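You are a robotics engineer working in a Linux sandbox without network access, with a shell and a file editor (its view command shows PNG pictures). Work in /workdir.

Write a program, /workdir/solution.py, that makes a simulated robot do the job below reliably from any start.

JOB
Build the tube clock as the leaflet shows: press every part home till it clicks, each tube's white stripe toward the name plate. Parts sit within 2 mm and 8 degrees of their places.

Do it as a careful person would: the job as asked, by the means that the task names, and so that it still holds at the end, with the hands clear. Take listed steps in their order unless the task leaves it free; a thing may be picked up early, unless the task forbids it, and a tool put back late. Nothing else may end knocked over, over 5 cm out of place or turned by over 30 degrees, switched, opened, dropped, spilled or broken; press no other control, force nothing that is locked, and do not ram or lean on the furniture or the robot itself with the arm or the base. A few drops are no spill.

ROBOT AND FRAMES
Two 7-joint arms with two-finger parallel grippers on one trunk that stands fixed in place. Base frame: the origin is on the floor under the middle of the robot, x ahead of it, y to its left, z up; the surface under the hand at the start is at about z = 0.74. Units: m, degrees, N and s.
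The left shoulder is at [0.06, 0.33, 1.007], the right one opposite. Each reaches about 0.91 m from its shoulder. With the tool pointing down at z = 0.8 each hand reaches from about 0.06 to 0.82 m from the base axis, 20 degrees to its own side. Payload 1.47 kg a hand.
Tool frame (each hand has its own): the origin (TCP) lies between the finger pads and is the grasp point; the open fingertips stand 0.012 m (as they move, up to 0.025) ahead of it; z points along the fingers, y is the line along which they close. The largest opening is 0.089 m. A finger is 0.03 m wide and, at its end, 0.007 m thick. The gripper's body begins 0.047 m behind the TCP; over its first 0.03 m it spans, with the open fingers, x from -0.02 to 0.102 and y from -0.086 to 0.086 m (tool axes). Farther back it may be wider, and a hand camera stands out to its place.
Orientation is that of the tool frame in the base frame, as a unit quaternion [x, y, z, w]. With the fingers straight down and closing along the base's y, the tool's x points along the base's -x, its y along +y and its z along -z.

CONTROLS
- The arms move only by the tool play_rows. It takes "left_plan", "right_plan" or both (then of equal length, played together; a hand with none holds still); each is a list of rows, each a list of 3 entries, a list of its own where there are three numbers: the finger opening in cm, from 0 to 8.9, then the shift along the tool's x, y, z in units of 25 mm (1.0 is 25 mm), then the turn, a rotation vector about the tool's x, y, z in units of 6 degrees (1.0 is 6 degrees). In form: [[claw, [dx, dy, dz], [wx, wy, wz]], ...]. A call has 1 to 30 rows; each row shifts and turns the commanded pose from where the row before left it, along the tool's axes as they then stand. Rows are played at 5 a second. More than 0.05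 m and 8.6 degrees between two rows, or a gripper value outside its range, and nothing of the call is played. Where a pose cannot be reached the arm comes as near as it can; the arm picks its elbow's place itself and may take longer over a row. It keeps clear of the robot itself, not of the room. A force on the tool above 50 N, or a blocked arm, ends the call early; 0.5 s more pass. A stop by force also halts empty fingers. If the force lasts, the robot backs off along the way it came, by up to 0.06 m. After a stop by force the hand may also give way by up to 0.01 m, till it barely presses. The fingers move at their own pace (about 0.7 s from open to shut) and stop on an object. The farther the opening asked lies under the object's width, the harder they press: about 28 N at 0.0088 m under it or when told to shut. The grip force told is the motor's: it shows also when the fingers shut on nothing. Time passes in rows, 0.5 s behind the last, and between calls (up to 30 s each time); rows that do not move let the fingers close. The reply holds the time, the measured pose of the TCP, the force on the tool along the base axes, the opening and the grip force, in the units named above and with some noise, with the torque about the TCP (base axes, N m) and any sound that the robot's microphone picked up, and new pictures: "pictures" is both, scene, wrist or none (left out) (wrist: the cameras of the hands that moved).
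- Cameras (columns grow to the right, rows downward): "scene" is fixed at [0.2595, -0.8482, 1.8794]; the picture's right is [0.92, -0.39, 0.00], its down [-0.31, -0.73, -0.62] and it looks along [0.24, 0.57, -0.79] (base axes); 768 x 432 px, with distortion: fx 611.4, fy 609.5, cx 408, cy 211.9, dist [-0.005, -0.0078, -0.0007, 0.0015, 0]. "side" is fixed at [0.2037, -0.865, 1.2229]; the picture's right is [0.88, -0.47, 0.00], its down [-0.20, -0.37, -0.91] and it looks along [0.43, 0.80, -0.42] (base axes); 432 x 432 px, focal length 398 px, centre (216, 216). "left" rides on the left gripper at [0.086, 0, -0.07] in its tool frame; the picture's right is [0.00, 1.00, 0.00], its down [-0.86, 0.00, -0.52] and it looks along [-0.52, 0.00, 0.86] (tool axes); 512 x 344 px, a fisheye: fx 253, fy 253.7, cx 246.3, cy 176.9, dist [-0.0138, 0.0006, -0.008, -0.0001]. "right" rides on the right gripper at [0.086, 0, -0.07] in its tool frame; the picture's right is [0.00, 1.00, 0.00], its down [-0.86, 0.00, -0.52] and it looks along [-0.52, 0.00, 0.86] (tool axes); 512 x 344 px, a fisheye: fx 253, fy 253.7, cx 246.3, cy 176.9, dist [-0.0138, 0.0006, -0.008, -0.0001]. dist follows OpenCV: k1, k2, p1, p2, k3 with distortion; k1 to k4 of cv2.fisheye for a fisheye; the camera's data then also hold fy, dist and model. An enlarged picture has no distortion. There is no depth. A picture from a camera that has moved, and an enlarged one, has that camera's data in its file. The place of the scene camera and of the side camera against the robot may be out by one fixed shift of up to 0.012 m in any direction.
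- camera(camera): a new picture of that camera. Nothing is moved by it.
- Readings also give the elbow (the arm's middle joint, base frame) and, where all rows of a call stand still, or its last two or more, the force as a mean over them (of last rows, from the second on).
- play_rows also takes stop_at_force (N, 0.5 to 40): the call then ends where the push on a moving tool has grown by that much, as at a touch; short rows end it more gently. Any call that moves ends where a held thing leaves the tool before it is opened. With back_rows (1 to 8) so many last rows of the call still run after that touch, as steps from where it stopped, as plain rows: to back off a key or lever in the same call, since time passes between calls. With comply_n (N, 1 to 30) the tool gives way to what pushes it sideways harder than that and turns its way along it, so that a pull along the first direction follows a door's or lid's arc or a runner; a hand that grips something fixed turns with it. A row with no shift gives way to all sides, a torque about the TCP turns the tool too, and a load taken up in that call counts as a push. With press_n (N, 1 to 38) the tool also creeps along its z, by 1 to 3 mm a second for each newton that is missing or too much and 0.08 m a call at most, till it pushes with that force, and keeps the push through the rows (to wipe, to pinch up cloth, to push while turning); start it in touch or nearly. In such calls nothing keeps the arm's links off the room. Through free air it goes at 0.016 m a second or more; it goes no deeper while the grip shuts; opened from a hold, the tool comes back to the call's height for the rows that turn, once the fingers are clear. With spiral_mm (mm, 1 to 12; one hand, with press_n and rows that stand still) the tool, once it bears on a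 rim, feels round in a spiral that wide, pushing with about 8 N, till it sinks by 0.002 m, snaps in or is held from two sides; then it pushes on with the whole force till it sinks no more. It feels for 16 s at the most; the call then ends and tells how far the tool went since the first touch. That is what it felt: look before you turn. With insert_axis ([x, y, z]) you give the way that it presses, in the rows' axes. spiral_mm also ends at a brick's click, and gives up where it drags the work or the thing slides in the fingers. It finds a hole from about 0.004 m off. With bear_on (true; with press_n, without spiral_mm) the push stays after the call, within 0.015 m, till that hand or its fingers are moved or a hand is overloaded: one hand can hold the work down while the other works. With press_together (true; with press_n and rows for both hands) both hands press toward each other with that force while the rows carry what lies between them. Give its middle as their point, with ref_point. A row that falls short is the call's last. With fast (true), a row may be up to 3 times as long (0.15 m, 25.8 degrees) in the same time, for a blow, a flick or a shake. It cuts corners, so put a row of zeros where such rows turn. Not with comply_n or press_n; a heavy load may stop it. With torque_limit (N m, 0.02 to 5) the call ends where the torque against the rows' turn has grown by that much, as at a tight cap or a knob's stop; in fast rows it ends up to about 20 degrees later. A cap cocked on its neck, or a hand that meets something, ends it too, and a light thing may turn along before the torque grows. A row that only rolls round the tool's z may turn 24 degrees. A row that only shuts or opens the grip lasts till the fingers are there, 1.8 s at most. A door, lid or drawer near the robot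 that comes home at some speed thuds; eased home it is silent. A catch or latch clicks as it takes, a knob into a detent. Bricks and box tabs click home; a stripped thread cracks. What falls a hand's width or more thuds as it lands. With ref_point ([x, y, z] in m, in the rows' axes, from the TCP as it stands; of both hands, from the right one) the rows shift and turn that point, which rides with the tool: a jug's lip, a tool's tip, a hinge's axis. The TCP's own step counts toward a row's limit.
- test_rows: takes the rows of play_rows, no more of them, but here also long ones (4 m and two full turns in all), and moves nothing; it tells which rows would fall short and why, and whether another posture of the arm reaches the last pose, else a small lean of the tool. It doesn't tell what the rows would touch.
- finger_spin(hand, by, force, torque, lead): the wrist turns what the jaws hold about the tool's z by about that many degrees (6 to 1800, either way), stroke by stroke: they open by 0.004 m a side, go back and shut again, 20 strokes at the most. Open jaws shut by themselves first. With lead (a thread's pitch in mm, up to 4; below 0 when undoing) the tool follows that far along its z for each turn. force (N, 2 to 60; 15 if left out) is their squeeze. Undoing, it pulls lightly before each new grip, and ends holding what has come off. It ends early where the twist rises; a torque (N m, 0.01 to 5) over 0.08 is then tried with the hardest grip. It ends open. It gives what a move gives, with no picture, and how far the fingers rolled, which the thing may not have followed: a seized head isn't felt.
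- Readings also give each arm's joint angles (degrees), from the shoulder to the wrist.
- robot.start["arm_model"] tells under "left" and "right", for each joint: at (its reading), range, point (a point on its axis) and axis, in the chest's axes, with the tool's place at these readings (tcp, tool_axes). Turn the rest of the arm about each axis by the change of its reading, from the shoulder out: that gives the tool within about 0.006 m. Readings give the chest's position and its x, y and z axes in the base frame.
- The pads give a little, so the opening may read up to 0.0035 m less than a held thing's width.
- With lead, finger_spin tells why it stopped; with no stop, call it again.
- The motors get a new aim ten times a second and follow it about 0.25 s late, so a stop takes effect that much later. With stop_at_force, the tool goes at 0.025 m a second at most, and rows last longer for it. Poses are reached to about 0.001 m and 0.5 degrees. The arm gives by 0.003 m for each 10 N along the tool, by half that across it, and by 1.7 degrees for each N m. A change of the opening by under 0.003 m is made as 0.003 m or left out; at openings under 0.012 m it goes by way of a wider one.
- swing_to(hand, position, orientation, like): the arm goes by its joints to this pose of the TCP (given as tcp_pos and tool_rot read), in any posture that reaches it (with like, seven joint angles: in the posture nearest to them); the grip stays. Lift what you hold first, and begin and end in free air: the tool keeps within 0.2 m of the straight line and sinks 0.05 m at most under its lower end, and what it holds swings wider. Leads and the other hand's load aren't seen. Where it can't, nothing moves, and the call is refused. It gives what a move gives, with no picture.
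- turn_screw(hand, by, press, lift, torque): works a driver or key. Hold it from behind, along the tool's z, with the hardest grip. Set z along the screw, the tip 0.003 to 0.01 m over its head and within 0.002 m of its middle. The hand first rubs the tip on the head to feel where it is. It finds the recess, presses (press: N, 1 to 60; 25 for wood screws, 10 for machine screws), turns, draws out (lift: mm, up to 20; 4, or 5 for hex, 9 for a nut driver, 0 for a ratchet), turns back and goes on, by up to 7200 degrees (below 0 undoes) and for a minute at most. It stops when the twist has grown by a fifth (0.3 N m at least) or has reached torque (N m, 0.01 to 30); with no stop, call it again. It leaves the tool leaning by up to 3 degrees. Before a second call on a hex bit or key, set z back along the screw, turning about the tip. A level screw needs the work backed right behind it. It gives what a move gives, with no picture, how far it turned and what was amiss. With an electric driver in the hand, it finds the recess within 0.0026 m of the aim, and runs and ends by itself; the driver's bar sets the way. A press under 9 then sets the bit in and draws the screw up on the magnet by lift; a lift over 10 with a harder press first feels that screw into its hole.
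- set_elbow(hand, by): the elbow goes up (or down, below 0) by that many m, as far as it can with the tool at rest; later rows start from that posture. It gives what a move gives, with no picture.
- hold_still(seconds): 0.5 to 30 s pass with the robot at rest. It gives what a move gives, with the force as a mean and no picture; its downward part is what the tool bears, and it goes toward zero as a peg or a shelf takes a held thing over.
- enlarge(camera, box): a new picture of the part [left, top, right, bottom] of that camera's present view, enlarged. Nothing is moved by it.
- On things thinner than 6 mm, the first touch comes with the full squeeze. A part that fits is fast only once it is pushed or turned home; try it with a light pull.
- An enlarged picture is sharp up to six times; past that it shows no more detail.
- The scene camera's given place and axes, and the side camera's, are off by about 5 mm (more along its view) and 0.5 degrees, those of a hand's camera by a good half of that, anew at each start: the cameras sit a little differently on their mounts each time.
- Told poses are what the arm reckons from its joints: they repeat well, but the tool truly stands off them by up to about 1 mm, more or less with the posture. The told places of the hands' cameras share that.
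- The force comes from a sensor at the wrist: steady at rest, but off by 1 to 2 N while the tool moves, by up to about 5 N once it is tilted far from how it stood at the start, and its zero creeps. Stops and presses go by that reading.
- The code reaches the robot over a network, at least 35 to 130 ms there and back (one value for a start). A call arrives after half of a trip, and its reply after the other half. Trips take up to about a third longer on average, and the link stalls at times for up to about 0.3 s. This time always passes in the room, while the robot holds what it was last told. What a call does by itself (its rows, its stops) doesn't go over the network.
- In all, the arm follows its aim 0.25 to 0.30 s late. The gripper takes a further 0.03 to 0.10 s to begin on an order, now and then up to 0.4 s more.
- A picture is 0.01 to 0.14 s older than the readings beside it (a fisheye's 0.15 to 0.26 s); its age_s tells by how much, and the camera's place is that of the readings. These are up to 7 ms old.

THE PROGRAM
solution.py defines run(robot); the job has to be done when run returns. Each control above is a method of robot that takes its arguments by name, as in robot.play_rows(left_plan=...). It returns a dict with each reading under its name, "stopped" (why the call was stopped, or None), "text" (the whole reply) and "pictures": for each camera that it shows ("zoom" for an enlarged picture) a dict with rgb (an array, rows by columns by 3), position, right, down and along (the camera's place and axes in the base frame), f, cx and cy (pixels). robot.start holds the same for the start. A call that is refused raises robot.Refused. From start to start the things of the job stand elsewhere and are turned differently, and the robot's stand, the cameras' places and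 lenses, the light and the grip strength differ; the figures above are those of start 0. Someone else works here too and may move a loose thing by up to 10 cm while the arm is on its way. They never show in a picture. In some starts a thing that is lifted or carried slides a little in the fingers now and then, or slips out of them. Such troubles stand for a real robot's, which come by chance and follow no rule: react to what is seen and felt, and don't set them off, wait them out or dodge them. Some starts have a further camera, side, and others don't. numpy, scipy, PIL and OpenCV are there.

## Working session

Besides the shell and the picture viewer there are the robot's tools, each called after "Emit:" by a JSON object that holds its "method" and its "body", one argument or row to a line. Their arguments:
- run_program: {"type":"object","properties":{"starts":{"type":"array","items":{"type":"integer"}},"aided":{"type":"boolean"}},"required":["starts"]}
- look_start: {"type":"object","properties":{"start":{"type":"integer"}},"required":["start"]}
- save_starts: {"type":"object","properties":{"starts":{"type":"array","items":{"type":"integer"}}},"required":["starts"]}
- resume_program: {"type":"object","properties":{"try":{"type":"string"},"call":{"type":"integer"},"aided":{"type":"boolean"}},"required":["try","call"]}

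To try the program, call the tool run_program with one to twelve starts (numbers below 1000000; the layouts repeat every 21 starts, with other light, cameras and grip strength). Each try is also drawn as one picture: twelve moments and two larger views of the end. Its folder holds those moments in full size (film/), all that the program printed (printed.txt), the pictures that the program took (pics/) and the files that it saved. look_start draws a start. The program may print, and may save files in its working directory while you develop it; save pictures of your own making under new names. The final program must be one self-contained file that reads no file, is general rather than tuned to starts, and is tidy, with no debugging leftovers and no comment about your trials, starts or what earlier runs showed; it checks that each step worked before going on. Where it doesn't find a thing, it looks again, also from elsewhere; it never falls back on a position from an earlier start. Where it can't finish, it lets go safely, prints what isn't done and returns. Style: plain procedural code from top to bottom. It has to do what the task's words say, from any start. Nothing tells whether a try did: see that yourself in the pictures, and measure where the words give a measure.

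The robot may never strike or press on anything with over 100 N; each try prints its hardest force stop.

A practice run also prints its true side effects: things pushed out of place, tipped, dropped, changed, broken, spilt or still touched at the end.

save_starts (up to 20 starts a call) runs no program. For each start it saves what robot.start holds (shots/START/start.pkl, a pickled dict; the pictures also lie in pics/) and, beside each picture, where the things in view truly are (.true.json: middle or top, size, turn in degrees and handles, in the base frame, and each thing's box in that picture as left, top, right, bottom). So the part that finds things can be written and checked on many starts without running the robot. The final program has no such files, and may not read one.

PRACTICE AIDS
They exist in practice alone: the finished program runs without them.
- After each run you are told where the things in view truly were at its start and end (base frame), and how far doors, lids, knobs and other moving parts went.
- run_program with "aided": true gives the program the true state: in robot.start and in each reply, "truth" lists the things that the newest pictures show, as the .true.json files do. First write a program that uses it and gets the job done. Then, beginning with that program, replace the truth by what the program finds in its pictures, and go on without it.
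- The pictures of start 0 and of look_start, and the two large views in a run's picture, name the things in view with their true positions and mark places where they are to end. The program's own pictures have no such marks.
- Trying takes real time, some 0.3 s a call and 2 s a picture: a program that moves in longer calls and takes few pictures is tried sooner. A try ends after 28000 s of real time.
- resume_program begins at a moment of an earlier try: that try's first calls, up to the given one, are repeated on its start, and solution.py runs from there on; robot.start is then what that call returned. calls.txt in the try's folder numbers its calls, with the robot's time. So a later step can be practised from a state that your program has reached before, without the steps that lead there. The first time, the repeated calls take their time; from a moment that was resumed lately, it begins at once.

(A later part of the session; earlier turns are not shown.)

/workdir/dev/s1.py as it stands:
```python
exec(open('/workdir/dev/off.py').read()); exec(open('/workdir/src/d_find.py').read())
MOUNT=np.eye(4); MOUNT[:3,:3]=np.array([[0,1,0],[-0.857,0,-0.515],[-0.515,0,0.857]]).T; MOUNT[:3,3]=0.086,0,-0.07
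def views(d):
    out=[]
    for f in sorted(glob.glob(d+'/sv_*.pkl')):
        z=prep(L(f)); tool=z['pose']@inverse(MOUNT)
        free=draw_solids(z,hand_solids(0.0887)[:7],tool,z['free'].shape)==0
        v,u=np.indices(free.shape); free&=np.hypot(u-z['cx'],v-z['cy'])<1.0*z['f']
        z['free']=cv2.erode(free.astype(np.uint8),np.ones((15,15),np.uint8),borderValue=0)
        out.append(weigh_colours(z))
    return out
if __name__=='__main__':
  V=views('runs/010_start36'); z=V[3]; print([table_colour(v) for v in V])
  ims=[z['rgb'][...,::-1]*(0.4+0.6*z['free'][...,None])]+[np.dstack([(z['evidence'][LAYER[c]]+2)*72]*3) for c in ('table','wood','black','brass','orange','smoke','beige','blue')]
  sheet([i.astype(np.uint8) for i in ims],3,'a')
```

```bash
cd /workdir; cat src/h_job.py; cat dev/log.py dev/skip.py dev/judge.py dev/ed.py
```

```text
# ---------------------------------------------------------------- handling parts

STEPS = ([(kind, shift(x * MM, 0.027, 0.0236)) for kind, (x, _, _) in MODULES.items()]
         + [("hood", shift(0, 0.027, 0.0236))] + [("knob", shift(x * MM, 0.027, 0.03)) for x in KNOB_XS]
         + [("lamp", shift(x * MM, -0.026, 0.0245)) for x in LAMP_XS]
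         + [("tube", shift(x * MM, -0.026, 0.024)) for x in TUBE_XS])
# The score of a close-up above which it shows the part.
SURE = 0.3


def measure(pictures, kind, pose):
    """A part's exact pose from close-ups, and the share of its outline that agrees."""
    leaning = 10 < tilt_of(pose) < 80 and len(pictures) > 1
    turning = 0 if kind in ROUND and tilt_of(pose) < 5 else 4
    slack = np.r_[np.abs(pose[:3, :3].T @ np.diag([3, 3, 3 * leaning])).sum(1), turning * np.abs(pose[2, :3])]
    return fit_pose(pictures, SHAPES[kind], pose, slack + leaning * np.array([0, 0, 0, 5, 5, 0]), 2.5)[:2]


def identify(pictures, kind, spot):
    """Try the ways in which a part may rest near a spot against close-ups. Gives the best one's score and exact pose."""
    weighed, found = [weigh_colours(picture, 2) for picture in pictures], []
    for _, rough in rank(weighed, SHAPES[kind], ways_to_rest(kind, spot), 0.015)[:8]:
        score, rough = match(weighed, SHAPES[kind], [rough], 0.0046)
        found.append((score, *measure(pictures, kind, rough)))
    return max(found, key=lambda entry: entry[0] + entry[2])[:2]


def examine(robot, kind, pose):
    """Look at a part from near by, and from more sides if it has fallen or hides its stripe.

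    Gives its pose, or None if it is not there, and whether all is known to seat it."""
    solids, maps, pictures = SHAPES[kind], obstacles(), []
    spot = middle_of(solids, pose)
    hand = min(HANDS, key=lambda hand: np.linalg.norm(spot - ARMS[hand]["points"][0]))
    outward = heading(spot - ARMS[hand]["points"][0])
    first = heading(-pose[:3, 1]) if kind == "tube" else outward
    looks = [(first + turn, 0) for turn in (0, 120, -120, 60, -60, 180, 90, -90, 30, -30, 150, -150)]
    for side, lean in looks + [(outward, 30), (outward, 50)]:
        tool = shift(*spot[:2], TABLE_Z + 0.01) @ tool_down(side, lean) @ shift(0.045, 0, -0.12)
        if lean and pictures or not can_visit(hand, tool, maps):
            continue
        travel(robot, hand, tool)
        if ARMS[hand]["opening"] < 0.04:
            set_opening(robot, hand, 0.05)
        pictures = pictures[-1:] + [close_up(robot, hand, corners_of(solids, pose), 0.025)]
        score, pose = identify(pictures, kind, spot)
        if score < SURE:
            return None, False
        if kind == "tube" and tilt_of(pose) < 5:
            stripe = stripe_heading(pictures[-1], measure(pictures[-1:], kind, pose)[0])
            if stripe is not None:
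                return shift(*pose[:3, 3]) @ spin(Z, stripe + 90), True
        elif tilt_of(pose) < 5 or len(pictures) > 1:
            break
    return pose if pictures else None, kind != "tube"


def find_part(robot, kind):
    """Go through the likeliest finds of a kind until one proves right."""
    finds = WORLD["finds"][kind]
    while finds:
        _, guess = finds.pop(0)
        pose, ready = examine(robot, kind, guess)
        if pose is not None:
            forget_part(kind, guess)
            forget_part(kind, pose)
            return pose, ready
        if len(finds) < 3:
            break
    raise Setback(f"no {kind} is where it was seen")


def look_in_hand(robot, hand):
    arm = ARMS[hand]
    return close_up(robot, hand, corners_of(SHAPES[arm["load"]["kind"]], arm["tool"] @ arm["load"]["taken"]), 0.015)


def pick(robot, move, pose):
    """Take a part, note how it looks in the fingers, and lift it."""
    hand, kind, grasp, width = (move[key] for key in ("hand", "kind", "grasp", "width"))
    arm, solids = ARMS[hand], SHAPES[kind]
    travel(robot, hand, outlook(hand, pose @ grasp))
    set_opening(robot, hand, width + 0.012)
    picture = close_up(robot, hand, corners_of(solids, pose))
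    score, rough = match([weigh_colours(picture, 2)], solids, [pose], 0.004)
    if score < SURE:
        raise Setback(f"the {kind} has moved")
    pose, _ = measure([picture], kind, shift(*middle_of(solids, rough) - middle_of(solids, pose)) @ pose)
    goal = pose @ grasp
    move_straight(robot, hand, raised(goal, LIFT))
    move_straight(robot, hand, raised(goal, 0.04))
    move_straight(robot, hand, goal, 0.01, stop_at_force=4)
    if arm["tool"][2, 3] > goal[2, 3] + 2.5 * MM:
        raise Setback(f"the fingers met something at the {kind}")
    set_opening(robot, hand, 0)
    if abs(arm["gap"] - width + 0.5 * MM) > 3 * MM:
        raise Setback(f"the fingers did not get the {kind}")
    x, _, z = (inverse(arm["tool"]) @ goal)[:3, 3]
    held = shift(x, 0, z) @ inverse(grasp)
    pinch = shift(*place(arm["tool"], (tip_reach(width) - 0.006) * Z)) @ spin(Z, heading(arm["tool"][:3, 1]) + 90)
    arm["load"] = load = dict(move, held=held, taken=held, origin=pose, pinch=inverse(arm["tool"]) @ pinch)
    points, load["angles"] = learn_marks(look_in_hand(robot, hand), solids, arm["tool"] @ held)
    load["marks"] = place(inverse(load["pinch"]) @ held, points)
    if len(points) < 30:
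        arm["load"] = None
        raise Setback(f"the {kind} does not show in the fingers")
    if 10 < tilt_of(pose) < 70:
        move_straight(robot, hand, shift(*0.025 * pose[:3, 2]) @ arm["aim"], 0.005)
    move_straight(robot, hand, raised(arm["aim"], goal[2, 3] + LIFT - arm["aim"][2, 3]), 0.02)


def check_hold(robot, hand):
    """See how far the part has slid, tipped or twisted in the fingers since it was taken."""
    arm = ARMS[hand]
    load = arm["load"]
    spread = np.array([0.7, 0.3, 4, 0.3, 4, 8 if load["kind"] in ("timer", "buzzer") else 0.3])
    picture = look_in_hand(robot, hand)
    slide, clearness = follow_marks(picture, load["marks"], load["angles"], arm["tool"] @ load["pinch"], spread)
    slide[np.abs(slide) < [2.5 if load["kind"] == "hood" else 1, 1, 0.8, 2, 1.8, 1.5]] = 0
    if clearness > 0.2:
        load["held"] = load["pinch"] @ nudge(slide) @ inverse(load["pinch"]) @ load["taken"]


def release(robot, hand):
    """Open the fingers a little and draw them up."""
    arm = ARMS[hand]
    arm["load"] = None
    if arm["opening"] == 0:
        set_opening(robot, hand, arm["gap"] + 0.007)
    move_straight(robot, hand, raised(arm["aim"], LIFT), 0.02)


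def set_down(robot, hand, target):
    """Put the part in the hand on the table."""
    load = ARMS[hand]["load"]
    travel(robot, hand, raised(target @ inverse(load["held"]), LIFT))
    move_straight(robot, hand, raised(target @ inverse(load["held"]), 0.035), stop_at_force=4)
    check_hold(robot, hand)
    move_straight(robot, hand, raised(target @ inverse(load["held"]), 0.01), 0.005, stop_at_force=4)
    move_straight(robot, hand, raised(target @ inverse(load["held"]), -0.003), 0.002, stop_at_force=3)
    release(robot, hand)


def locate_plinth(robot, hand, seat):
    """Measure the plinth afresh around a seat, past the part in the hand."""
    arm, plinth = ARMS[hand], WORLD["plinth"]
    picture = close_up(robot, hand, place(plinth @ seat, [[x, y, 0] for x in (-0.06, 0.06) for y in (-0.06, 0.06)]), 0)
    solids = assembly() + untraced(SHAPES[arm["load"]["kind"]], inverse(plinth) @ arm["tool"] @ arm["load"]["held"])
    plinth, share, _ = fit_pose([picture], solids, plinth, [2, 2, 0, 0, 0, 1], 3)
    if share < 0.6:
        rough = match([weigh_colours(picture, 2)], assembly(), [WORLD["plinth"]], 0.015)[1]
        second = fit_pose([picture], solids, rough, [3, 3, 0, 0, 0, 2], 4)
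        plinth, share = max((plinth, share), second[:2], key=lambda fit: fit[1])
    if share < 0.4:
        raise Setback("the plinth is not where it was")
    WORLD["plinth"] = plinth


def wiggle(tool, centre, radius, yaw):
    """Poses that lead a held part round a small level circle while they rock it about its upright axis."""
    angles = np.arange(1, 13) * np.pi / 4
    return [shift(reach * np.cos(angle), reach * np.sin(angle)) @ turned_about(centre, yaw * np.sin(angle * 4 / 3)) @ tool
            for angle, reach in zip(angles, radius * np.r_[0.6, np.ones(9), 0.6, 0])]


def push_in(robot, hand, home):
    """Push the held part into its seat, feeling for it if need be, and hard only once it sinks. Tells if it clicked."""
    arm = ARMS[hand]
    held, kind = arm["load"]["held"], arm["load"]["kind"]
    down = {"insert_axis": (-arm["tool"][2, :3]).tolist()} if tilt_of(arm["tool"]) < 177 else {}
    HEARD.clear()

    def clicked():
        return any("snap" in sound for sound in HEARD)

    def entered():
        return clicked() or (arm["tool"] @ held)[2, 3] < home[2, 3] + 3.2 * MM

    def push(force, poses=None):
        yielding = {} if poses else {"comply_n": 2}
        play(robot, hand, poses or [arm["aim"]] * 6, press_n=force, bear_on=True, **down, **yielding)

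    push(8)
    # The pin strips of a module need a firm push right from the rim.
    force = 16 if kind in MODULES else 9
    if kind in MODULES and not entered():
        push(force)
    for radius in 0.8 * MM, 1.5 * MM:
        if not entered():
            push(force, wiggle(arm["aim"], home[:3, 3], radius, 3 if kind == "tube" else 0.6))
        if kind == "tube" and radius < MM:
            straight = arm["aim"]
            for yaws in [[yaw] for yaw in range(3, 22, 3)] + [[14, 7, 0]] + [[-yaw] for yaw in range(3, 22, 3)] + [[-14, -7, 0]]:
                if not entered():
                    level = raised(straight, arm["aim"][2, 3] - straight[2, 3])
                    push(8, [turned_about(home[:3, 3], yaw) @ level for yaw in yaws + yaws[-1:]])
    for force in 20, 26, 32:
        if entered() and not clicked():
            push(force)
    play(robot, hand, [arm["aim"]] * 8, press_n=2, comply_n=1, **down)
    return clicked()


def press_home(robot, hand, target):
    """Bring the part in the hand to its seat and press it in till it clicks."""
    arm = ARMS[hand]
    load, seat = arm["load"], inverse(WORLD["plinth"]) @ target
    view = outlook(hand, shift(*0.02 * WORLD["plinth"][:3, 1]) @ target @ inverse(load["held"]))
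    travel(robot, hand, view)
    for _ in range(3):
        locate_plinth(robot, hand, seat)
        home = WORLD["plinth"] @ seat
        move_straight(robot, hand, raised(home @ inverse(load["held"]), LIFT))
        move_straight(robot, hand, raised(home @ inverse(load["held"]), 0.04))
        check_hold(robot, hand)
        move_straight(robot, hand, raised(home @ inverse(load["held"]), 0.025), 0.008, stop_at_force=5)
        move_straight(robot, hand, raised(home @ inverse(load["held"]), 0.015 if load["kind"] == "knob" else 0.01), 0.005, stop_at_force=5)
        if push_in(robot, hand, home):
            return release(robot, hand)
        move_straight(robot, hand, raised(arm["aim"], 0.015), 0.005)
        move_straight(robot, hand, raised(arm["aim"], LIFT - 0.02))
        move_straight(robot, hand, view)
    raise Setback(f"the {load['kind']} did not click in")


def install(robot, kind, seat):
    """Find a part, move it on till it can be taken properly, and seat it."""
    pose, ready = find_part(robot, kind)
    for _ in range(5):
        move = plan_move(kind, pose, WORLD["plinth"] @ seat, ready)
        pick(robot, move, pose)
        if move["pressing"]:
            press_home(robot, move["hand"], move["target"])
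            return WORLD["seated"].append((kind, seat))
        set_down(robot, move["hand"], move["target"])
        pose, ready = examine(robot, kind, move["target"])
        if pose is None:
            break
    raise Setback(f"the {kind} did not come within reach")


def clear_hands(robot):
    """Put back what a hand still holds, and draw the hands up."""
    for hand, arm in ARMS.items():
        if arm["load"] and arm["gap"] > 4 * MM:
            arm["load"]["width"] = arm["gap"]
            move_straight(robot, hand, raised(arm["aim"], max(0, TABLE_Z + 0.13 - arm["aim"][2, 3])), 0.02)
            set_down(robot, hand, arm["load"]["origin"])
        elif arm["aim"][2, 3] < TABLE_Z + 0.11:
            release(robot, hand)
        arm["load"] = None


def run(robot):
    learn_arms(robot.start)
    steps = list(STEPS)
    for _ in range(12):
        try:
            clear_hands(robot)
            survey(robot, [kind for kind, _ in steps])
            while steps:
                install(robot, *steps[0])
                steps.pop(0)
                WORLD["setbacks"] = 0
            break
        except (Setback, robot.Refused) as trouble:
            print("Setback:", trouble)
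            WORLD["setbacks"] += 1
    clear_hands(robot)
    for hand in HANDS:
        park(robot, hand)
    print("Not done: " + ", ".join(kind for kind, _ in steps) if steps else "The clock is built.")


import pickle, time as _time
np.set_printoptions(precision=2,suppress=True,linewidth=200)
_S={'n':0,'t':0,'f':None,'step':''}
def LOG(*a):
    if _S['f'] is None: _S['f']=open('log.txt','w')
    print('%6.1f'%_S['t'],*a,file=_S['f'],flush=True)
def six(T): return np.r_[T[:3,3]*1000,turn_vector(T)]
def _wrap(name):
    def deco(g):
        f=globals()[name]
        globals()[name]=lambda *a,**k: g(f,*a,**k)
    return deco
@_wrap('take_readings')
def _(f,r):
    _S['t']=r.get('time',_S['t']); return f(r)
def _keep(z,tag,**kw):
    _S['n']+=1; pickle.dump(dict({k:v for k,v in z.items() if k not in('layers','cells','evidence')},**kw),open('%03d_%s.pkl'%(_S['n'],tag),'wb'))
@_wrap('close_up')
def _(f,robot,hand,*a,**k):
    import sys
    who=sys._getframe(2).f_code.co_name
    if who=='look_in_hand': who={'pick':'grip'}.get(sys._getframe(3).f_code.co_name,'check_')
    z=f(robot,hand,*a,**k); A=ARMS[hand]
    _keep(z,who[:6]+'_'+_S['step'],tool=A['tool'],gap=A['gap'],load=A['load'],plinth=WORLD['plinth'],seated=list(WORLD['seated'])); return z
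@_wrap('wide_view')
def _(f,robot,hand):
    z=f(robot,hand); _keep(z,'wide'); return z
@_wrap('search')
def _(f,pics,kind,*a):
    _S['quiet']=1; r=f(pics,kind,*a); _S['quiet']=0
    LOG(' search',kind,' '.join('%.2f(%.3f,%.3f%s)'%(s,*middle_of(SHAPES[kind],p)[:2],' t%.0f'%tilt_of(p) if tilt_of(p)>5 else '') for s,p in r)); return r
@_wrap('match')
def _(f,*a):
    r=f(*a)
    import sys
    if not _S.get('quiet'): LOG('  match %.2f #%d'%(r[0],_S['n']),r[1][:3,3]*1000,'yaw %.0f tilt %.0f'%(heading(r[1][:3,0]),tilt_of(r[1])))
    return r
@_wrap('fit_pose')
def _(f,pics,solids,pose,*a):
    r=f(pics,solids,pose,*a)
    if not _S.get('quiet'): LOG('  fit %.2f #%d'%(r[1],_S['n']),six(inverse(pose)@r[0]),six(r[2]) if len(a)>2 else '')
    return r
@_wrap('stripe_heading')
def _(f,*a):
    r=f(*a); LOG('  stripe',r); return r
@_wrap('plan_move')
def _(f,kind,pose,*a):
    t=_time.process_time(); m=f(kind,pose,*a)
    LOG(' PLAN',kind,m['hand'],'slant %.0f w%.0f'%(180-tilt_of(pose@m['grasp']),m['width']*1000),'press' if m['pressing'] else 'relay %s'%m['target'][:2,3],'grasp',six(m['grasp'])[:3],'%.1fs'%(_time.process_time()-t)); return m
@_wrap('install')
def _(f,robot,kind,seat):
    _S['step']=kind; LOG('=====',kind,seat[0,3])
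    try: return f(robot,kind,seat)
    except Exception as e:
        LOG('!!!!!',repr(e)); k=(kind,round(seat[0,3],3)); _S[k]=_S.get(k,0)+1
        if _S.get('skip') and _S[k]>=3: LOG('SKIP',k); clear_hands(robot); return
        raise
@_wrap('push_in')
def _(f,robot,hand,home):
    _S['home']=home; _S['line']=''
    try: r=f(robot,hand,home)
    finally: _S['home']=None; LOG('  PUSH',_S['step'],hand[0],_S['line'])
    return r
@_wrap('play')
def _(f,robot,hand,poses,**o):
    r=f(robot,hand,poses,**o); A=ARMS[hand]
    if _S.get('home') is not None and A['load']:
        e=(inverse(WORLD['plinth'])@A['tool']@A['load']['held']-inverse(WORLD['plinth'])@_S['home'])[:3,3]*1000
        _S['line']+=' %s%s:%.1f(%.1f,%.1f)%s%s'%('' if 'comply_n' in o else 'w' if len(poses)>5 else 'y',o.get('press_n'),e[2],e[0],e[1],r.get('heard') or '',' STOP '+r['stopped'].split('): ')[-1][:28] if r['stopped'] else '')
    elif r['stopped'] or r.get('heard'): LOG('  stop',str(r['stopped'])[:75],r.get('heard'),'z %.4f gap %.4f'%(A['tool'][2,3],A['gap']),r[hand+'_ft_force'])
    return r
@_wrap('pick')
def _(f,robot,m,pose):
    f(robot,m,pose); A=ARMS[m['hand']]; LOG('  picked gap %.1f'%(A['gap']*1000),six(A['load']['held']@m['grasp'])[:3])
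@_wrap('identify')
def _(f,pics,kind,spot):
    _S['quiet']=1
    try: r=f(pics,kind,spot)
    finally: _S['quiet']=0
    LOG('  ident %.2f #%d'%(r[0],_S['n']),r[1][:3,3]*1000,'yaw %.0f tilt %.0f'%(heading(r[1][:3,0]),tilt_of(r[1]))); return r
@_wrap('follow_marks')
def _(f,*a):
    r=f(*a); LOG('  SLIDE' if (np.abs(r[0])>[1,1,1.5,2,1.8,1.5]).any() else '  hold',_S['step'],'#%d %.2f'%(_S['n'],r[1]),np.round(r[0],1)); return r
@_wrap('clear_hands')
def _(f,robot):
    try: return f(robot)
    except Exception as e: LOG('!!!!! in clear_hands',repr(e)); raise
@_wrap('survey')
def _(f,robot,k):
    try: return f(robot,k)
    except Exception as e: LOG('!!!!! in survey',repr(e)); raise


_S['skip']=1


KIND={'clock plinth':'plinth','logic module':'logic','timer module':'timer','power module':'power','buzzer module':'buzzer','smoked hood':'hood','brass knob':'knob','dot lamp':'lamp','glow tube':'tube'}
@_wrap('run')
def _(f,robot):
    try: f(robot)
    finally:
        T=robot.camera(camera='scene').get('truth')
        if T:
            P=[t for t in T if 'plinth' in t['name']][0]; P0=[t for t in robot.start['truth'] if 'plinth' in t['name']][0]
            F=shift(*P['centre'][:2],TABLE_Z)@spin(Z,P['yaw']); out='JUDGE plinth moved %.0f mm %.0f deg;'%(1000*np.hypot(*(np.array(P['centre'])-P0['centre'])[:2]),wrap(P['yaw']-P0['yaw']))
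            for kind,seat in STEPS:
                ts=[t for t in T if KIND.get(t['name'])==kind]
                if not ts: out+=' %s?'%kind; continue
                t=min(ts,key=lambda t:np.hypot(*(place(inverse(F),t['centre'])-seat[:3,3])[:2])); e=(place(inverse(F),t['centre'])-seat[:3,3])*1000
                dz=(t['foot_top_z'][0]-TABLE_Z-seat[2,3])*1000; yaw=wrap(t['yaw']-P['yaw'])
                if kind=='hood': yaw=wrap(2*yaw)/2
                if kind in('knob','lamp'): yaw=0
                bad=np.hypot(*e[:2])>2 or abs(dz)>2 or abs(yaw)>5 or t['tilt']>3
                out+=' %s%s(%.0f,%.0f,%.0f,%d)'%('BAD-' if bad else '',kind[:2],*e[:2],dz,yaw) if bad or kind=='tube' else ''
            LOG(out)
def sub(f,a,b):
    f=f if '/' in f else '/workdir/src/'+f
    s=open(f).read(); assert s.count(a)==1,(f,a,s.count(a)); open(f,'w').write(s.replace(a,b))
def between(f,a,b,new):
    f=f if '/' in f else '/workdir/src/'+f
    s=open(f).read(); i=s.index(a); j=s.index(b,i) if b else len(s); open(f,'w').write(s[:i]+new+s[j:])
```

```bash
cd /workdir; ls runs/023_start1 | head -50; sed -n '/===== logic/,/===== buzzer/p' runs/023_start1/log.txt | cut -c1-220 | head -80; cat runs/023_start1/printed.txt
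```

```text
001_wide.pkl
002_wide.pkl
003_wide.pkl
004_wide.pkl
005_wide.pkl
006_wide.pkl
007_wide.pkl
008_wide.pkl
009_calibr_.pkl
010_calibr_.pkl
011_calibr_.pkl
012_calibr_.pkl
013_calibr_.pkl
014_calibr_.pkl
015_examin_timer.pkl
016_pick_timer.pkl
017_grip_timer.pkl
018_check__timer.pkl
019_examin_timer.pkl
020_pick_timer.pkl
021_grip_timer.pkl
022_locate_timer.pkl
023_check__timer.pkl
024_examin_logic.pkl
025_pick_logic.pkl
026_grip_logic.pkl
027_locate_logic.pkl
028_check__logic.pkl
029_wide.pkl
030_wide.pkl
031_wide.pkl
032_wide.pkl
033_wide.pkl
034_wide.pkl
035_wide.pkl
036_wide.pkl
037_examin_logic.pkl
038_examin_logic.pkl
039_examin_logic.pkl
040_examin_logic.pkl
041_wide.pkl
042_wide.pkl
043_wide.pkl
044_wide.pkl
045_wide.pkl
046_wide.pkl
047_wide.pkl
048_wide.pkl
049_examin_logic.pkl
050_examin_logic.pkl
 187.9 ===== logic -0.054
 194.9   ident 1.27 #24 [433.19  82.37 740.  ] yaw -71 tilt 0
 194.9  PLAN logic left slant 0 w17 press grasp [-7.    1.6  33.99] 0.1s
 201.9   match 1.31 #25 [433.19  82.37 740.  ] yaw -72 tilt 0
 201.9   fit 0.91 #25 [-0.22 -0.84 -0.   -0.    0.   -0.36] 
 210.8   picked gap 16.9 [-0.02  0.   -0.59]
 217.3   fit 1.00 #27 [ 0.26 -0.53  0.   -0.    0.    0.04] 
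 220.6   SLIDE logic #28 0.89 [ 0.4  0.  -4.9 -0.   5.4  0. ]
 228.3   PUSH logic l  8:5.8(0.1,0.3) 16:3.6(-0.9,-0.4)
 228.3 !!!!! Setback('the logic slipped')
 263.7  search plinth 0.85(0.591,0.071) 0.74(0.592,0.072)
 263.7  search buzzer -0.23(0.718,0.004) -0.57(0.579,-0.254) -0.58(0.563,-0.102) -0.66(0.451,0.365) -0.67(0.701,0.160) -0.76(0.596,0.462)
 263.7  search hood 0.77(0.442,-0.261) 0.59(0.444,-0.257) -0.45(0.453,0.655) -0.46(0.469,0.596) -0.74(0.538,0.518) -0.77(0.427,-0.050)
 263.7  search logic -0.71(0.520,0.549) -0.74(0.460,0.015) -0.80(0.593,0.462) -0.86(0.713,0.012) -0.94(0.689,0.149) -0.96(0.565,-0.096)
 263.7  search lamp 0.06(0.718,0.046) -0.09(0.592,0.364) -0.85(0.578,-0.246 t90) -0.91(0.596,0.453 t90) -1.01(0.729,-0.002 t90) -1.13(0.687,-0.065 t90) -1.14(0.463,0.013 t90)
 263.7  search knob 0.68(0.558,-0.100) 0.48(0.694,0.154) 0.34(0.466,0.370) -0.46(0.715,0.006) -0.62(0.676,0.265) -0.65(0.678,0.401) -1.24(0.459,0.005)
 263.7  search tube 1.01(0.596,0.460) 0.96(0.458,0.008) 0.91(0.690,-0.070) 0.85(0.578,-0.254) 0.63(0.522,0.542) 0.57(0.516,0.609) -0.62(0.803,-0.070) -0.75(0.712,-0.005) -0.85(0.550,-0.094) -0.89(0.453,0.367 t88) -1.00(0
 263.7  search power 0.17(0.461,0.369) -0.49(0.553,-0.102) -0.52(0.691,0.151) -0.57(0.720,0.007) -0.62(0.688,0.262) -0.62(0.662,-0.273)
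 263.7 ===== logic -0.054
 293.3   ident -0.46 #37 [500.04 531.39 740.  ] yaw 32 tilt 0
 301.1   ident -0.40 #38 [449.77  10.16 740.  ] yaw -37 tilt 0
 308.4   ident -0.40 #39 [574.52 454.2  740.  ] yaw 18 tilt 0
 315.7   ident -0.84 #40 [704.35   2.99 740.  ] yaw -23 tilt 0
 315.7 !!!!! Setback('no logic is where it was seen')
 351.1  search plinth 0.82(0.593,0.071) 0.53(0.590,0.072)
 351.1  search buzzer -0.24(0.718,0.004) -0.55(0.581,-0.252) -0.62(0.561,-0.105) -0.69(0.451,0.365) -0.71(0.704,0.156) -0.77(0.598,0.462)
 351.1  search hood 0.79(0.442,-0.262) 0.61(0.442,-0.256) -0.21(0.511,-0.301) -0.47(0.463,0.591) -0.75(0.557,0.521) -0.80(0.410,-0.040)
 351.1  search logic -0.67(0.520,0.547) -0.68(0.518,0.617) -0.69(0.465,0.015) -0.82(0.593,0.462) -0.85(0.712,0.012) -0.93(0.689,0.150)
 351.1  search lamp 0.08(0.718,0.046) -0.09(0.592,0.364) -0.80(0.577,-0.261 t90) -0.84(0.515,0.539 t90) -0.99(0.724,-0.001 t45) -1.14(0.687,-0.063 t90) -1.17(0.463,0.013 t90)
 351.1  search knob 0.66(0.558,-0.100) 0.41(0.694,0.154) 0.34(0.466,0.370) -0.44(0.716,0.007) -0.56(0.678,0.263) -0.67(0.677,0.400) -1.24(0.461,0.005)
 351.1  search tube 0.97(0.596,0.460) 0.93(0.458,0.008) 0.89(0.690,-0.070) 0.84(0.578,-0.254) 0.58(0.522,0.542) 0.54(0.516,0.610) -0.65(0.806,-0.094) -0.76(0.713,-0.005) -0.85(0.550,-0.096) -0.87(0.449,0.356) -0.95(0.693
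 351.1  search power 0.20(0.460,0.370) -0.50(0.563,-0.097) -0.53(0.689,0.152) -0.58(0.720,0.007) -0.61(0.662,-0.273) -0.62(0.690,0.263)
 351.1 ===== logic -0.054
 377.7   ident -0.37 #49 [500.07 531.65 740.  ] yaw 31 tilt 0
 383.6   ident -0.50 #50 [509.55 604.75 740.  ] yaw 40 tilt 0
 391.5   ident -0.48 #51 [450.37  11.63 740.  ] yaw -28 tilt 0
 399.0   ident -0.39 #52 [571.22 451.57 740.  ] yaw 12 tilt 0
 399.0 !!!!! Setback('no logic is where it was seen')
 399.0 SKIP ('logic', np.float64(-0.054))
 399.0 ===== buzzer 0.066
Setback: the logic slipped
Setback: no logic is where it was seen
The clock is built.
```

```bash
cd /workdir; awk '$2>=219 && $2<=232' runs/023_start1/calls.txt | cut -c1-300; grep -h "slipped" -B12 runs/023_start7/log.txt | cut -c1-200;  grep -h "slipped" -B12 -A45 runs/023_start9/log.txt | cut -c1-200
```

```text
147 219.5 s play_rows
148 220.6 s hold_still
149 220.7 s enlarge
150 222.4 s play_rows
151 223.8 s play_rows
152 225.6 s play_rows
153 227.4 s play_rows
154 228.3 s play_rows
155 229.5 s play_rows
156 231.2 s play_rows
 260.0  search hood 1.34(0.710,-0.528) 1.30(0.708,-0.529) -0.32(0.426,-0.271) -0.72(0.468,0.207) -0.82(0.546,-0.151) -0.91(0.726,0.308)
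 260.0  search tube 0.92(0.778,0.349) 0.91(0.692,-0.016) 0.88(0.554,-0.412) 0.87(0.598,-0.164) 0.80(0.526,0.166) 0.76(0.476,-0.234) -0.53(0.374,0.295 t88) -0.74(0.618,0.338) -0.75(0.424,-0.133 t88) -0
 260.0  search logic 0.52(0.386,0.277) -0.68(0.533,0.175) -0.76(0.613,0.327) -0.76(0.786,0.346) -0.76(0.694,-0.017) -0.97(0.768,0.042)
 260.0  search knob 0.67(0.764,0.046) 0.66(0.792,0.126) 0.27(0.437,-0.142) -0.51(0.608,0.331) -1.10(0.504,0.175) -1.13(0.603,-0.144) -1.30(0.693,-0.022)
 260.0  search buzzer -0.38(0.608,0.333) -0.58(0.424,-0.134) -0.63(0.798,0.126) -0.63(0.769,0.049) -0.64(0.781,0.347) -0.92(0.692,-0.018)
 260.0  search power 0.24(0.431,-0.138) -0.46(0.796,0.121) -0.48(0.762,0.051) -0.67(0.611,0.338) -0.69(0.662,-0.425) -0.80(0.690,0.113)
 260.0 ===== logic -0.054
 291.0   ident 1.25 #34 [384.87 276.2  740.  ] yaw 33 tilt 0
 291.0  PLAN logic right slant 0 w17 press grasp [-7.    1.6  33.99] 0.2s
 301.7   match 1.24 #35 [384.87 276.2  740.  ] yaw 34 tilt 0
 301.7   fit 0.86 #35 [-0.02 -0.61  0.   -0.   -0.   -0.88] 
 311.0   picked gap 17.3 [-0.83  0.    0.21]
 314.1 !!!!! Setback('the logic slipped')
 367.9  PLAN knob left slant 0 w22 press grasp [ 0.    0.   27.38] 1.2s
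 376.1   match 1.52 #41 [694.35 134.24 740.  ] yaw -5 tilt 0
 376.1   fit 0.84 #41 [-0.21  0.24  0.   -0.    0.   -0.  ] 
 384.9   picked gap 21.6 [-0.38  0.   -0.08]
 390.5   fit 1.00 #43 [ 0.66 -0.09  0.   -0.    0.   -0.11] 
 394.0   hold knob #44 1.00 [ 0.   0.1 -0.1 -0.  -0.1 -0. ]
 403.1   PUSH knob l  8:0.4(-0.1,-0.0) 20:-1.6(-0.6,0.1)snap 2:-1.6(-0.6,0.2)
 406.0 ===== knob 0.108
 416.8   ident 1.51 #45 [ 793.49 -242.19  740.  ] yaw 0 tilt 0
 416.8  PLAN knob right slant 10 w22 press grasp [ 7.24  4.18 29.16] 0.7s
 425.7   match 1.50 #46 [ 793.49 -242.59  740.  ] yaw 7 tilt 0
 425.7   fit 1.00 #46 [ 0.14 -0.61 -0.    0.   -0.    0.  ] 
 434.7 !!!!! Setback('the knob slipped')
 471.4  search plinth 0.88(0.518,0.031) -0.68(1.045,-0.130)
 471.4  search tube 0.89(0.626,0.340) 0.88(0.610,0.214) 0.87(0.570,-0.112) 0.87(0.550,0.560) 0.83(0.770,-0.036) 0.76(0.655,-0.242) -0.75(0.839,0.239) -0.79(0.784,-0.226) -0.80(0.934,-0.144) -0.85(0.73
 471.4  search knob 0.49(0.790,-0.236) -0.60(0.725,-0.120) -0.66(0.720,0.403) -1.26(0.776,-0.031) -1.26(0.606,0.219) -1.28(0.623,0.337)
 471.4  search lamp 0.10(0.676,0.239) 0.07(0.728,0.000) -0.86(0.626,0.348 t90) -0.88(0.649,-0.240 t90) -0.91(0.618,0.211 t90) -1.04(0.569,-0.119 t90) -1.07(0.772,-0.027 t90)
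 471.4 ===== knob 0.108
 491.0   ident 1.57 #56 [ 787.66 -234.97  740.  ] yaw -4 tilt 0
 491.0  PLAN knob right slant 10 w22 press grasp [ 7.24  4.18 29.16] 0.5s
 499.6   match 1.42 #57 [ 787.66 -234.97  740.  ] yaw -5 tilt 0
 499.6   fit 1.00 #57 [ 0.11 -0.73 -0.    0.   -0.    0.  ] 
 508.7   picked gap 22.0 [-0.5  -0.   -0.45]
 515.3   fit 0.99 #59 [-0.05  0.11  0.   -0.   -0.    0.02] 
 518.6   SLIDE knob #60 1.01 [ 0.2  0.4 -0.   0.4 -2.8  0.9]
 530.7   PUSH knob r  8:4.7(-0.5,-0.1) w9:0.7(-0.3,-0.7) 20:-1.1(-0.4,-0.3)snap 2:-0.9(-0.4,1.1)
 533.6 ===== lamp -0.043000000000000003
 542.5   ident 1.29 #61 [672.96 237.44 740.  ] yaw -1 tilt 0
 542.5  PLAN lamp left slant 0 w11 press grasp [-0.    0.   34.75] 1.9s
 552.0   match 0.97 #62 [672.96 237.44 740.  ] yaw -6 tilt 0
 552.0   fit 0.98 #62 [ 0.48  0.09  0.    0.    0.   -0.  ] 
 560.8   picked gap 10.8 [-0.12 -0.    0.14]
 567.9   fit 0.99 #64 [ 0.18  0.68  0.   -0.   -0.    0.35] 
 571.3   hold lamp #65 0.73 [ 0.3 -0.1 -0.1 -0.2  0.1  0.1]
 578.6   PUSH lamp l  8:-0.5(-0.2,-0.3)snap 2:-0.5(-0.2,-0.3)
 581.5 ===== lamp 0.043000000000000003
 592.0   ident 1.30 #66 [726.2   -0.38 740.  ] yaw 0 tilt 0
 592.0  PLAN lamp left slant 20 w11 press grasp [ 3.56 -3.56 38.26] 2.0s
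 602.8   match 1.36 #67 [726.2   -0.38 740.  ] yaw -4 tilt 0
 602.8   fit 0.98 #67 [ 0.15 -0.61  0.   -0.    0.    0.  ] 
 611.6   picked gap 10.8 [-0.52  0.    0.13]
 620.5   fit 1.00 #69 [-0.34 -0.7   0.   -0.   -0.    0.02] 
 623.8   hold lamp #70 1.07 [ 0.1 -0.2 -0.3  0.3 -0.3 -0.1]
 633.0   PUSH lamp l  8:1.0(-0.5,-0.1) 20:-0.2(-0.3,-0.4)snap 2:-0.1(-0.2,-0.4)
 635.9 ===== tube -0.101
 642.2   ident 1.20 #71 [624.81 339.55 740.  ] yaw -6 tilt 0
 642.2   fit 0.96 #71 [-0. -0.  0. -0.  0.  0.] 
 642.2   stripe None
 649.4   ident 1.01 #72 [624.85 339.44 740.  ] yaw -8 tilt 0
 649.4   fit 0.88 #72 [ 0.06 -0.03  0.    0.   -0.   -0.  ] 
 649.4   stripe 11.739528817561984
 649.4  PLAN tube left slant 0 w18 press grasp [-0.   0.  53.4] 0.3s
 659.4   match 1.41 #73 [624.85 339.44 740.  ] yaw 102 tilt 0
 659.4   fit 0.90 #73 [-0.04 -0.22  0.    0.   -0.    0.  ] 
 668.0   picked gap 18.0 [-0.04  0.   -0.1 ]
 677.7   fit 1.00 #75 [ 0.43  0.86  0.   -0.    0.    0.  ] 
 681.0   hold tube #76 0.96 [ 0.1  0.2 -0.1 -0.   0.2 -0.1]
 690.3   PUSH tube l  8:1.3(-0.8,0.1) 20:0.1(-0.4,-0.1)snap 2:0.1(-0.7,-0.1)
```

```bash
cd /workdir; ls runs/023_start1 | grep -v pkl; ls runs/023_start1/film | head -20; cat runs/023_start1/*.json 2>/dev/null | head -c 1500; grep -n "" runs/023_start1/calls.txt | sed -n 1,5p
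```

```text
calls.txt
film
film.png
log.txt
pics
printed.txt
solution.py
00_0s.png
01_43s.png
02_80s.png
03_136s.png
04_191s.png
05_287s.png
06_373s.png
07_512s.png
08_701s.png
09_865s.png
10_1012s.png
11_1120s.png
1:1 1.0 s play_rows
2:2 4.7 s swing_to
3:3 9.5 s swing_to
4:4 10.6 s hold_still
5:5 10.7 s camera
```

```bash
cd /workdir; cat dev/pairs.py; ls runs/023_start1 | grep pkl | sed -n 50,75p; python3 dev/pairs.py 3 500 'runs/023_start1/026*' 'runs/023_start1/028*' 'runs/023_start1/*locate_buzzer*' 'runs/023_start1/*locate_power*' 'runs/023_start1/*locate_hood*'
```

```text
exec(open('/workdir/dev/off.py').read())
ims=[]
for g in sys.argv[3:]:
  for f in sorted(glob.glob(g)):
    z=L(f)
    im=z['rgb'].astype(float); im=np.clip((im/np.percentile(im,99))**0.6*255,0,255).astype(np.uint8)[...,::-1].copy()
    S=int(sys.argv[2]); im=cv2.resize(im,(S,S),interpolation=cv2.INTER_AREA); cv2.putText(im,f[9:-4],(3,14),0,0.5,(0,0,255),1); ims.append(im)
sheet(ims,int(sys.argv[1]),'a')
050_examin_logic.pkl
051_examin_logic.pkl
052_examin_logic.pkl
053_examin_buzzer.pkl
054_pick_buzzer.pkl
055_grip_buzzer.pkl
056_locate_buzzer.pkl
057_check__buzzer.pkl
058_examin_power.pkl
059_pick_power.pkl
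060_grip_power.pkl
061_locate_power.pkl
062_check__power.pkl
063_examin_hood.pkl
064_pick_hood.pkl
065_grip_hood.pkl
066_locate_hood.pkl
067_check__hood.pkl
068_examin_knob.pkl
069_pick_knob.pkl
070_grip_knob.pkl
071_locate_knob.pkl
072_check__knob.pkl
073_examin_knob.pkl
074_pick_knob.pkl
075_grip_knob.pkl
```

View /workdir/v/a.png

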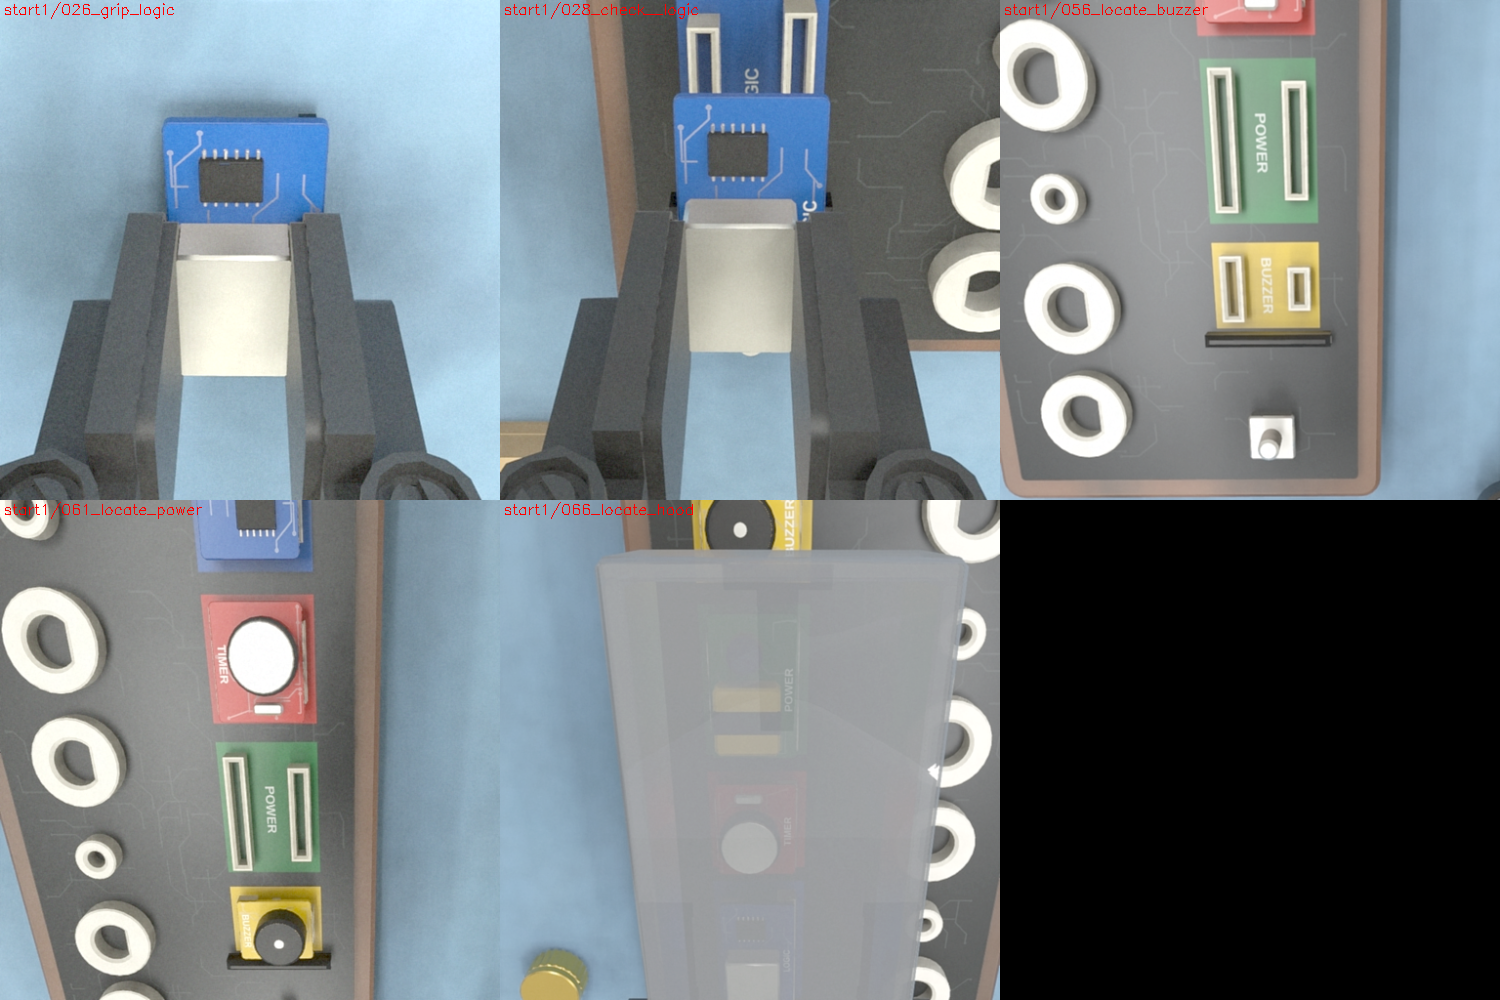

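```bash
cd /workdir; ls runs; grep -H "slipped\|left the tool\|leaves\|thud" runs/*/log.txt | cut -c1-220; cat dev/off.py; cat dev/p1.py
```

```text
002_start0
003_start0
004_start0
005_start15
005_start18
006_start15
006_start18
006_start39
007_start0
008_start0
009_start0
010_start22
010_start27
010_start31
010_start33
010_start34
010_start35
010_start36
010_start39
010_start40
011_start0
011_start11
011_start3
011_start8
012_start3
012_start5
012_start6
012_start8
013_start5
014_start5
014_start6
014_start8
015_start11
015_start3
015_start6
015_start8
016_start6
017_start0
017_start11
017_start3
017_start6
018_start6
019_start6
020_start1
020_start10
020_start12
020_start13
020_start15
020_start18
020_start2
020_start4
020_start7
020_start9
021_start1
022_start10
023_start1
023_start12
023_start13
023_start4
023_start7
023_start9
runs/020_start1/log.txt: 888.2 !!!!! Setback('the knob slipped')
runs/020_start7/log.txt: 729.5 !!!!! Setback('the knob slipped')
runs/023_start1/log.txt: 228.3 !!!!! Setback('the logic slipped')
runs/023_start7/log.txt: 314.1 !!!!! Setback('the logic slipped')
runs/023_start9/log.txt: 434.7 !!!!! Setback('the knob slipped')
import glob,pickle,sys,time
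for f in ('a_geom','b_model','c_vision'): exec(open(f'/workdir/src/{f}.py').read())
np.set_printoptions(precision=2,suppress=True,linewidth=160)
def L(f): return pickle.load(open(f,'rb'))
KIND={'clock plinth':'plinth','logic module':'logic','timer module':'timer','power module':'power','buzzer module':'buzzer','smoked hood':'hood','brass knob':'knob','dot lamp':'lamp','glow tube':'tube'}
def tpose(t): return shift(t['centre'][0],t['centre'][1],TABLE_Z)@spin(Z,t['yaw'])
def prep(z,mount=np.eye(4)):
    z=dict(z,pose=camera_pose(z)@mount); z['mount']=z['pose']
    z['layers']=cv2.split(cv2.GaussianBlur(z['rgb'].astype(np.float32),(0,0),0.8))
    z['free']=np.ones(z['rgb'].shape[:2],np.uint8)
    return z
def show(z,solids,pose,half=None,size=400,text='',found=True):
    c=project(z,place(pose,np.concatenate([s[1] for s in solids])))
    m=(c.min(0)+c.max(0))/2; half=half or (c.max(0)-c.min(0)).max()*0.6+5
    k=size/2/half
    A=np.array([[k,0,size/2-k*m[0]],[0,k,size/2-k*m[1]]])
    im=cv2.warpAffine(z['rgb'],A,(size,size),flags=cv2.INTER_CUBIC)
    im=np.clip(im*(200/np.percentile(im,97)),0,255).astype(np.uint8)[...,::-1].copy()
    for i,(_,V,tr) in enumerate(solids):
        P,n=outline(z,V,pose); uv=project(z,place(pose,P))
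        lab=draw_solids(z,solids,pose,z['free'].shape)
        for u in uv[sample(lab,uv-1.5*n,0)==i+1]@A[:,:2].T+A[:,2]: cv2.circle(im,tuple(np.round(u*16).astype(int)),16,(0,255,0) if tr else (255,0,255),-1,cv2.LINE_AA,4)
    cv2.putText(im,text,(3,14),0,0.45,(0,255,255),1)
    return im
def sheet(ims,cols,out):
    H,W=ims[0].shape[:2]; rows=(len(ims)+cols-1)//cols
    M=np.zeros((rows*H,cols*W,3),np.uint8)
    for k,i in enumerate(ims): M[k//cols*H:k//cols*H+H,k%cols*W:k%cols*W+W]=i
    cv2.imwrite('/workdir/v/'+out+'.png',M)
exec(open('/workdir/dev/s1.py').read().split("if __name__")[0])
for f in ('e_motion','f_world','g_plan','h_job'): exec(open(f'/workdir/src/{f}.py').read())
def dry(d,verbose=True):
    st=L(d+'/start.pkl'); learn_arms(st); V=views(d); T=L(d+'/truth.pkl')
    WORLD.update(plinth=tpose([t for t in T if 'plinth' in t['name']][0]),seated=[],finds={})
    map_heights(V)
    parts=[]
    for t in T:
        k=KIND[t['name']]
        if k=='plinth': continue
        P=tpose(t)
        if t['tilt']>10: P=[p for s,p in search(V,k,SHAPES[k],WORK_AREA,7) if tilt_of(p)>10 and np.hypot(*(middle_of(SHAPES[k],p)[:2]-t['centre'][:2]))<0.02][0]; print(middle_of(SHAPES[k],P),t["centre"],tilt_of(P))
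        elif k in('knob','lamp'): P=shift(*P[:3,3])
        parts.append((k,P))
        if k in LIKELY: note_part(k,P)
    im=np.clip((obstacles()[0][1]-TABLE_Z)*1000,0,1e9); im=(np.sqrt(im)*25).clip(0,255).astype(np.uint8)[::-1,::-1]
    out=d[-7:]+':'
    for kind,seat in STEPS:
        i=[k for k,_ in parts].index(kind); P=parts.pop(i)[1]; forget_part(kind,P); t0=time.time(); out+=' '+kind
        for n in range(4):
            try: m=plan_move(kind,P,WORLD['plinth']@seat,True)
            except Setback as e: out+=' FAIL'; break
            out+='[%s %.0f w%.0f%s]'%(m['hand'][0],180-tilt_of(P@m['grasp']),m['width']*1000,'' if m['pressing'] else ' >%.2f,%.2f'%tuple(m['target'][:2,3]))
            if m['pressing']: break
            P=m['target']
        if time.time()-t0>3: out+='%.0fs'%(time.time()-t0)
        WORLD['seated'].append((kind,seat))
    print(out,flush=True); return np.dstack([im]*3)
if __name__=='__main__':
    ims=[dry(d) for d in sys.argv[2:]]; sheet(ims,2,sys.argv[1])
```

```bash
cd /workdir; f(){ echo "== $1"; awk -v a=$2 -v b=$3 '$2>=a && $2<=b' runs/$1/calls.txt | tr '\n' ';'; echo; }; f 020_start1 878 892; f 020_start7 719 733; f 023_start7 305 318; f 023_start9 428 438; grep -il "slip" runs/*/printed.txt; grep -H "hood" runs/01*/printed.txt | head
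```

```text
== 020_start1
553 878.2 s play_rows;554 879.2 s play_rows;555 881.4 s play_rows;556 882.6 s play_rows;557 883.7 s hold_still;558 883.8 s enlarge;559 885.4 s play_rows;560 886.8 s play_rows;561 888.2 s swing_to;562 889.8 s play_rows;
== 020_start7
451 719.5 s play_rows;452 720.6 s hold_still;453 720.8 s enlarge;454 721.9 s play_rows;455 722.9 s play_rows;456 725.1 s play_rows;457 726.6 s play_rows;458 727.7 s hold_still;459 727.8 s enlarge;460 729.5 s play_rows;461 731.2 s play_rows;462 733.0 s play_rows;
== 023_start7
184 306.4 s play_rows;185 308.0 s play_rows;186 309.1 s hold_still;187 309.3 s enlarge;188 311.0 s play_rows;189 312.4 s play_rows;190 314.1 s swing_to;191 315.1 s play_rows;192 317.7 s swing_to;
== 023_start9
287 428.1 s play_rows;288 430.3 s play_rows;289 431.8 s play_rows;290 432.9 s hold_still;291 433.0 s enlarge;292 434.7 s play_rows;293 436.1 s play_rows;294 437.8 s play_rows;
runs/020_start1/printed.txt
runs/020_start13/printed.txt
runs/020_start7/printed.txt
runs/023_start1/printed.txt
runs/023_start7/printed.txt
runs/023_start9/printed.txt
runs/011_start11/printed.txt:== hood right fit [-1.12 -0.11  0.    0.    0.    0.21] 0.68
runs/011_start3/printed.txt:== hood right fit [-0.34 -0.23 -0.    0.   -0.   -0.3 ] 0.8
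runs/011_start8/printed.txt:== hood right fit [ 0.31  0.22 -0.   -0.   -0.   -0.06] 0.64
runs/012_start3/printed.txt:== hood right fit [-0.3  -0.19 -0.    0.    0.   -0.29] 0.79
runs/012_start5/printed.txt:== hood right fit [-0.74  1.2  -0.   -0.    0.    0.07] 0.95
runs/012_start6/printed.txt:== hood right fit [ 0.34 -1.43 -0.    0.   -0.    0.71] 0.76
runs/012_start8/printed.txt:== hood right fit [ 0.11  0.28 -0.   -0.    0.    0.03] 0.65
runs/015_start11/printed.txt:hood r 0.7 grip 28 | pl 0.2 1.0 8:1.1 14:1.1 20:0.8 26:-0.2 snap xy [-0.5 -1.4] ease -0.2 F3
runs/015_start3/printed.txt:hood r 0.8 grip 28 | pl 1.6 1.0 8:1.1 14:1.0 20:0.8 26:0.1 snap xy [-0.7 -1.1] ease -0.1 F3
runs/015_start6/printed.txt:hood r 0.9 grip 28 | pl 2.5 0.5 8:6.5/6.2 14:6.2/6.2 20:3.3/3.2 26:3.2/3.0 None xy [0.8 0.4] ease 3.0 F3 | pl 0.9 1.0 8:6.2/6.0 14:6.0/6.0 20:5.9/5.6 26:5.3/0.2 None xy [2.2 0.4] ease 0.0 F3
```

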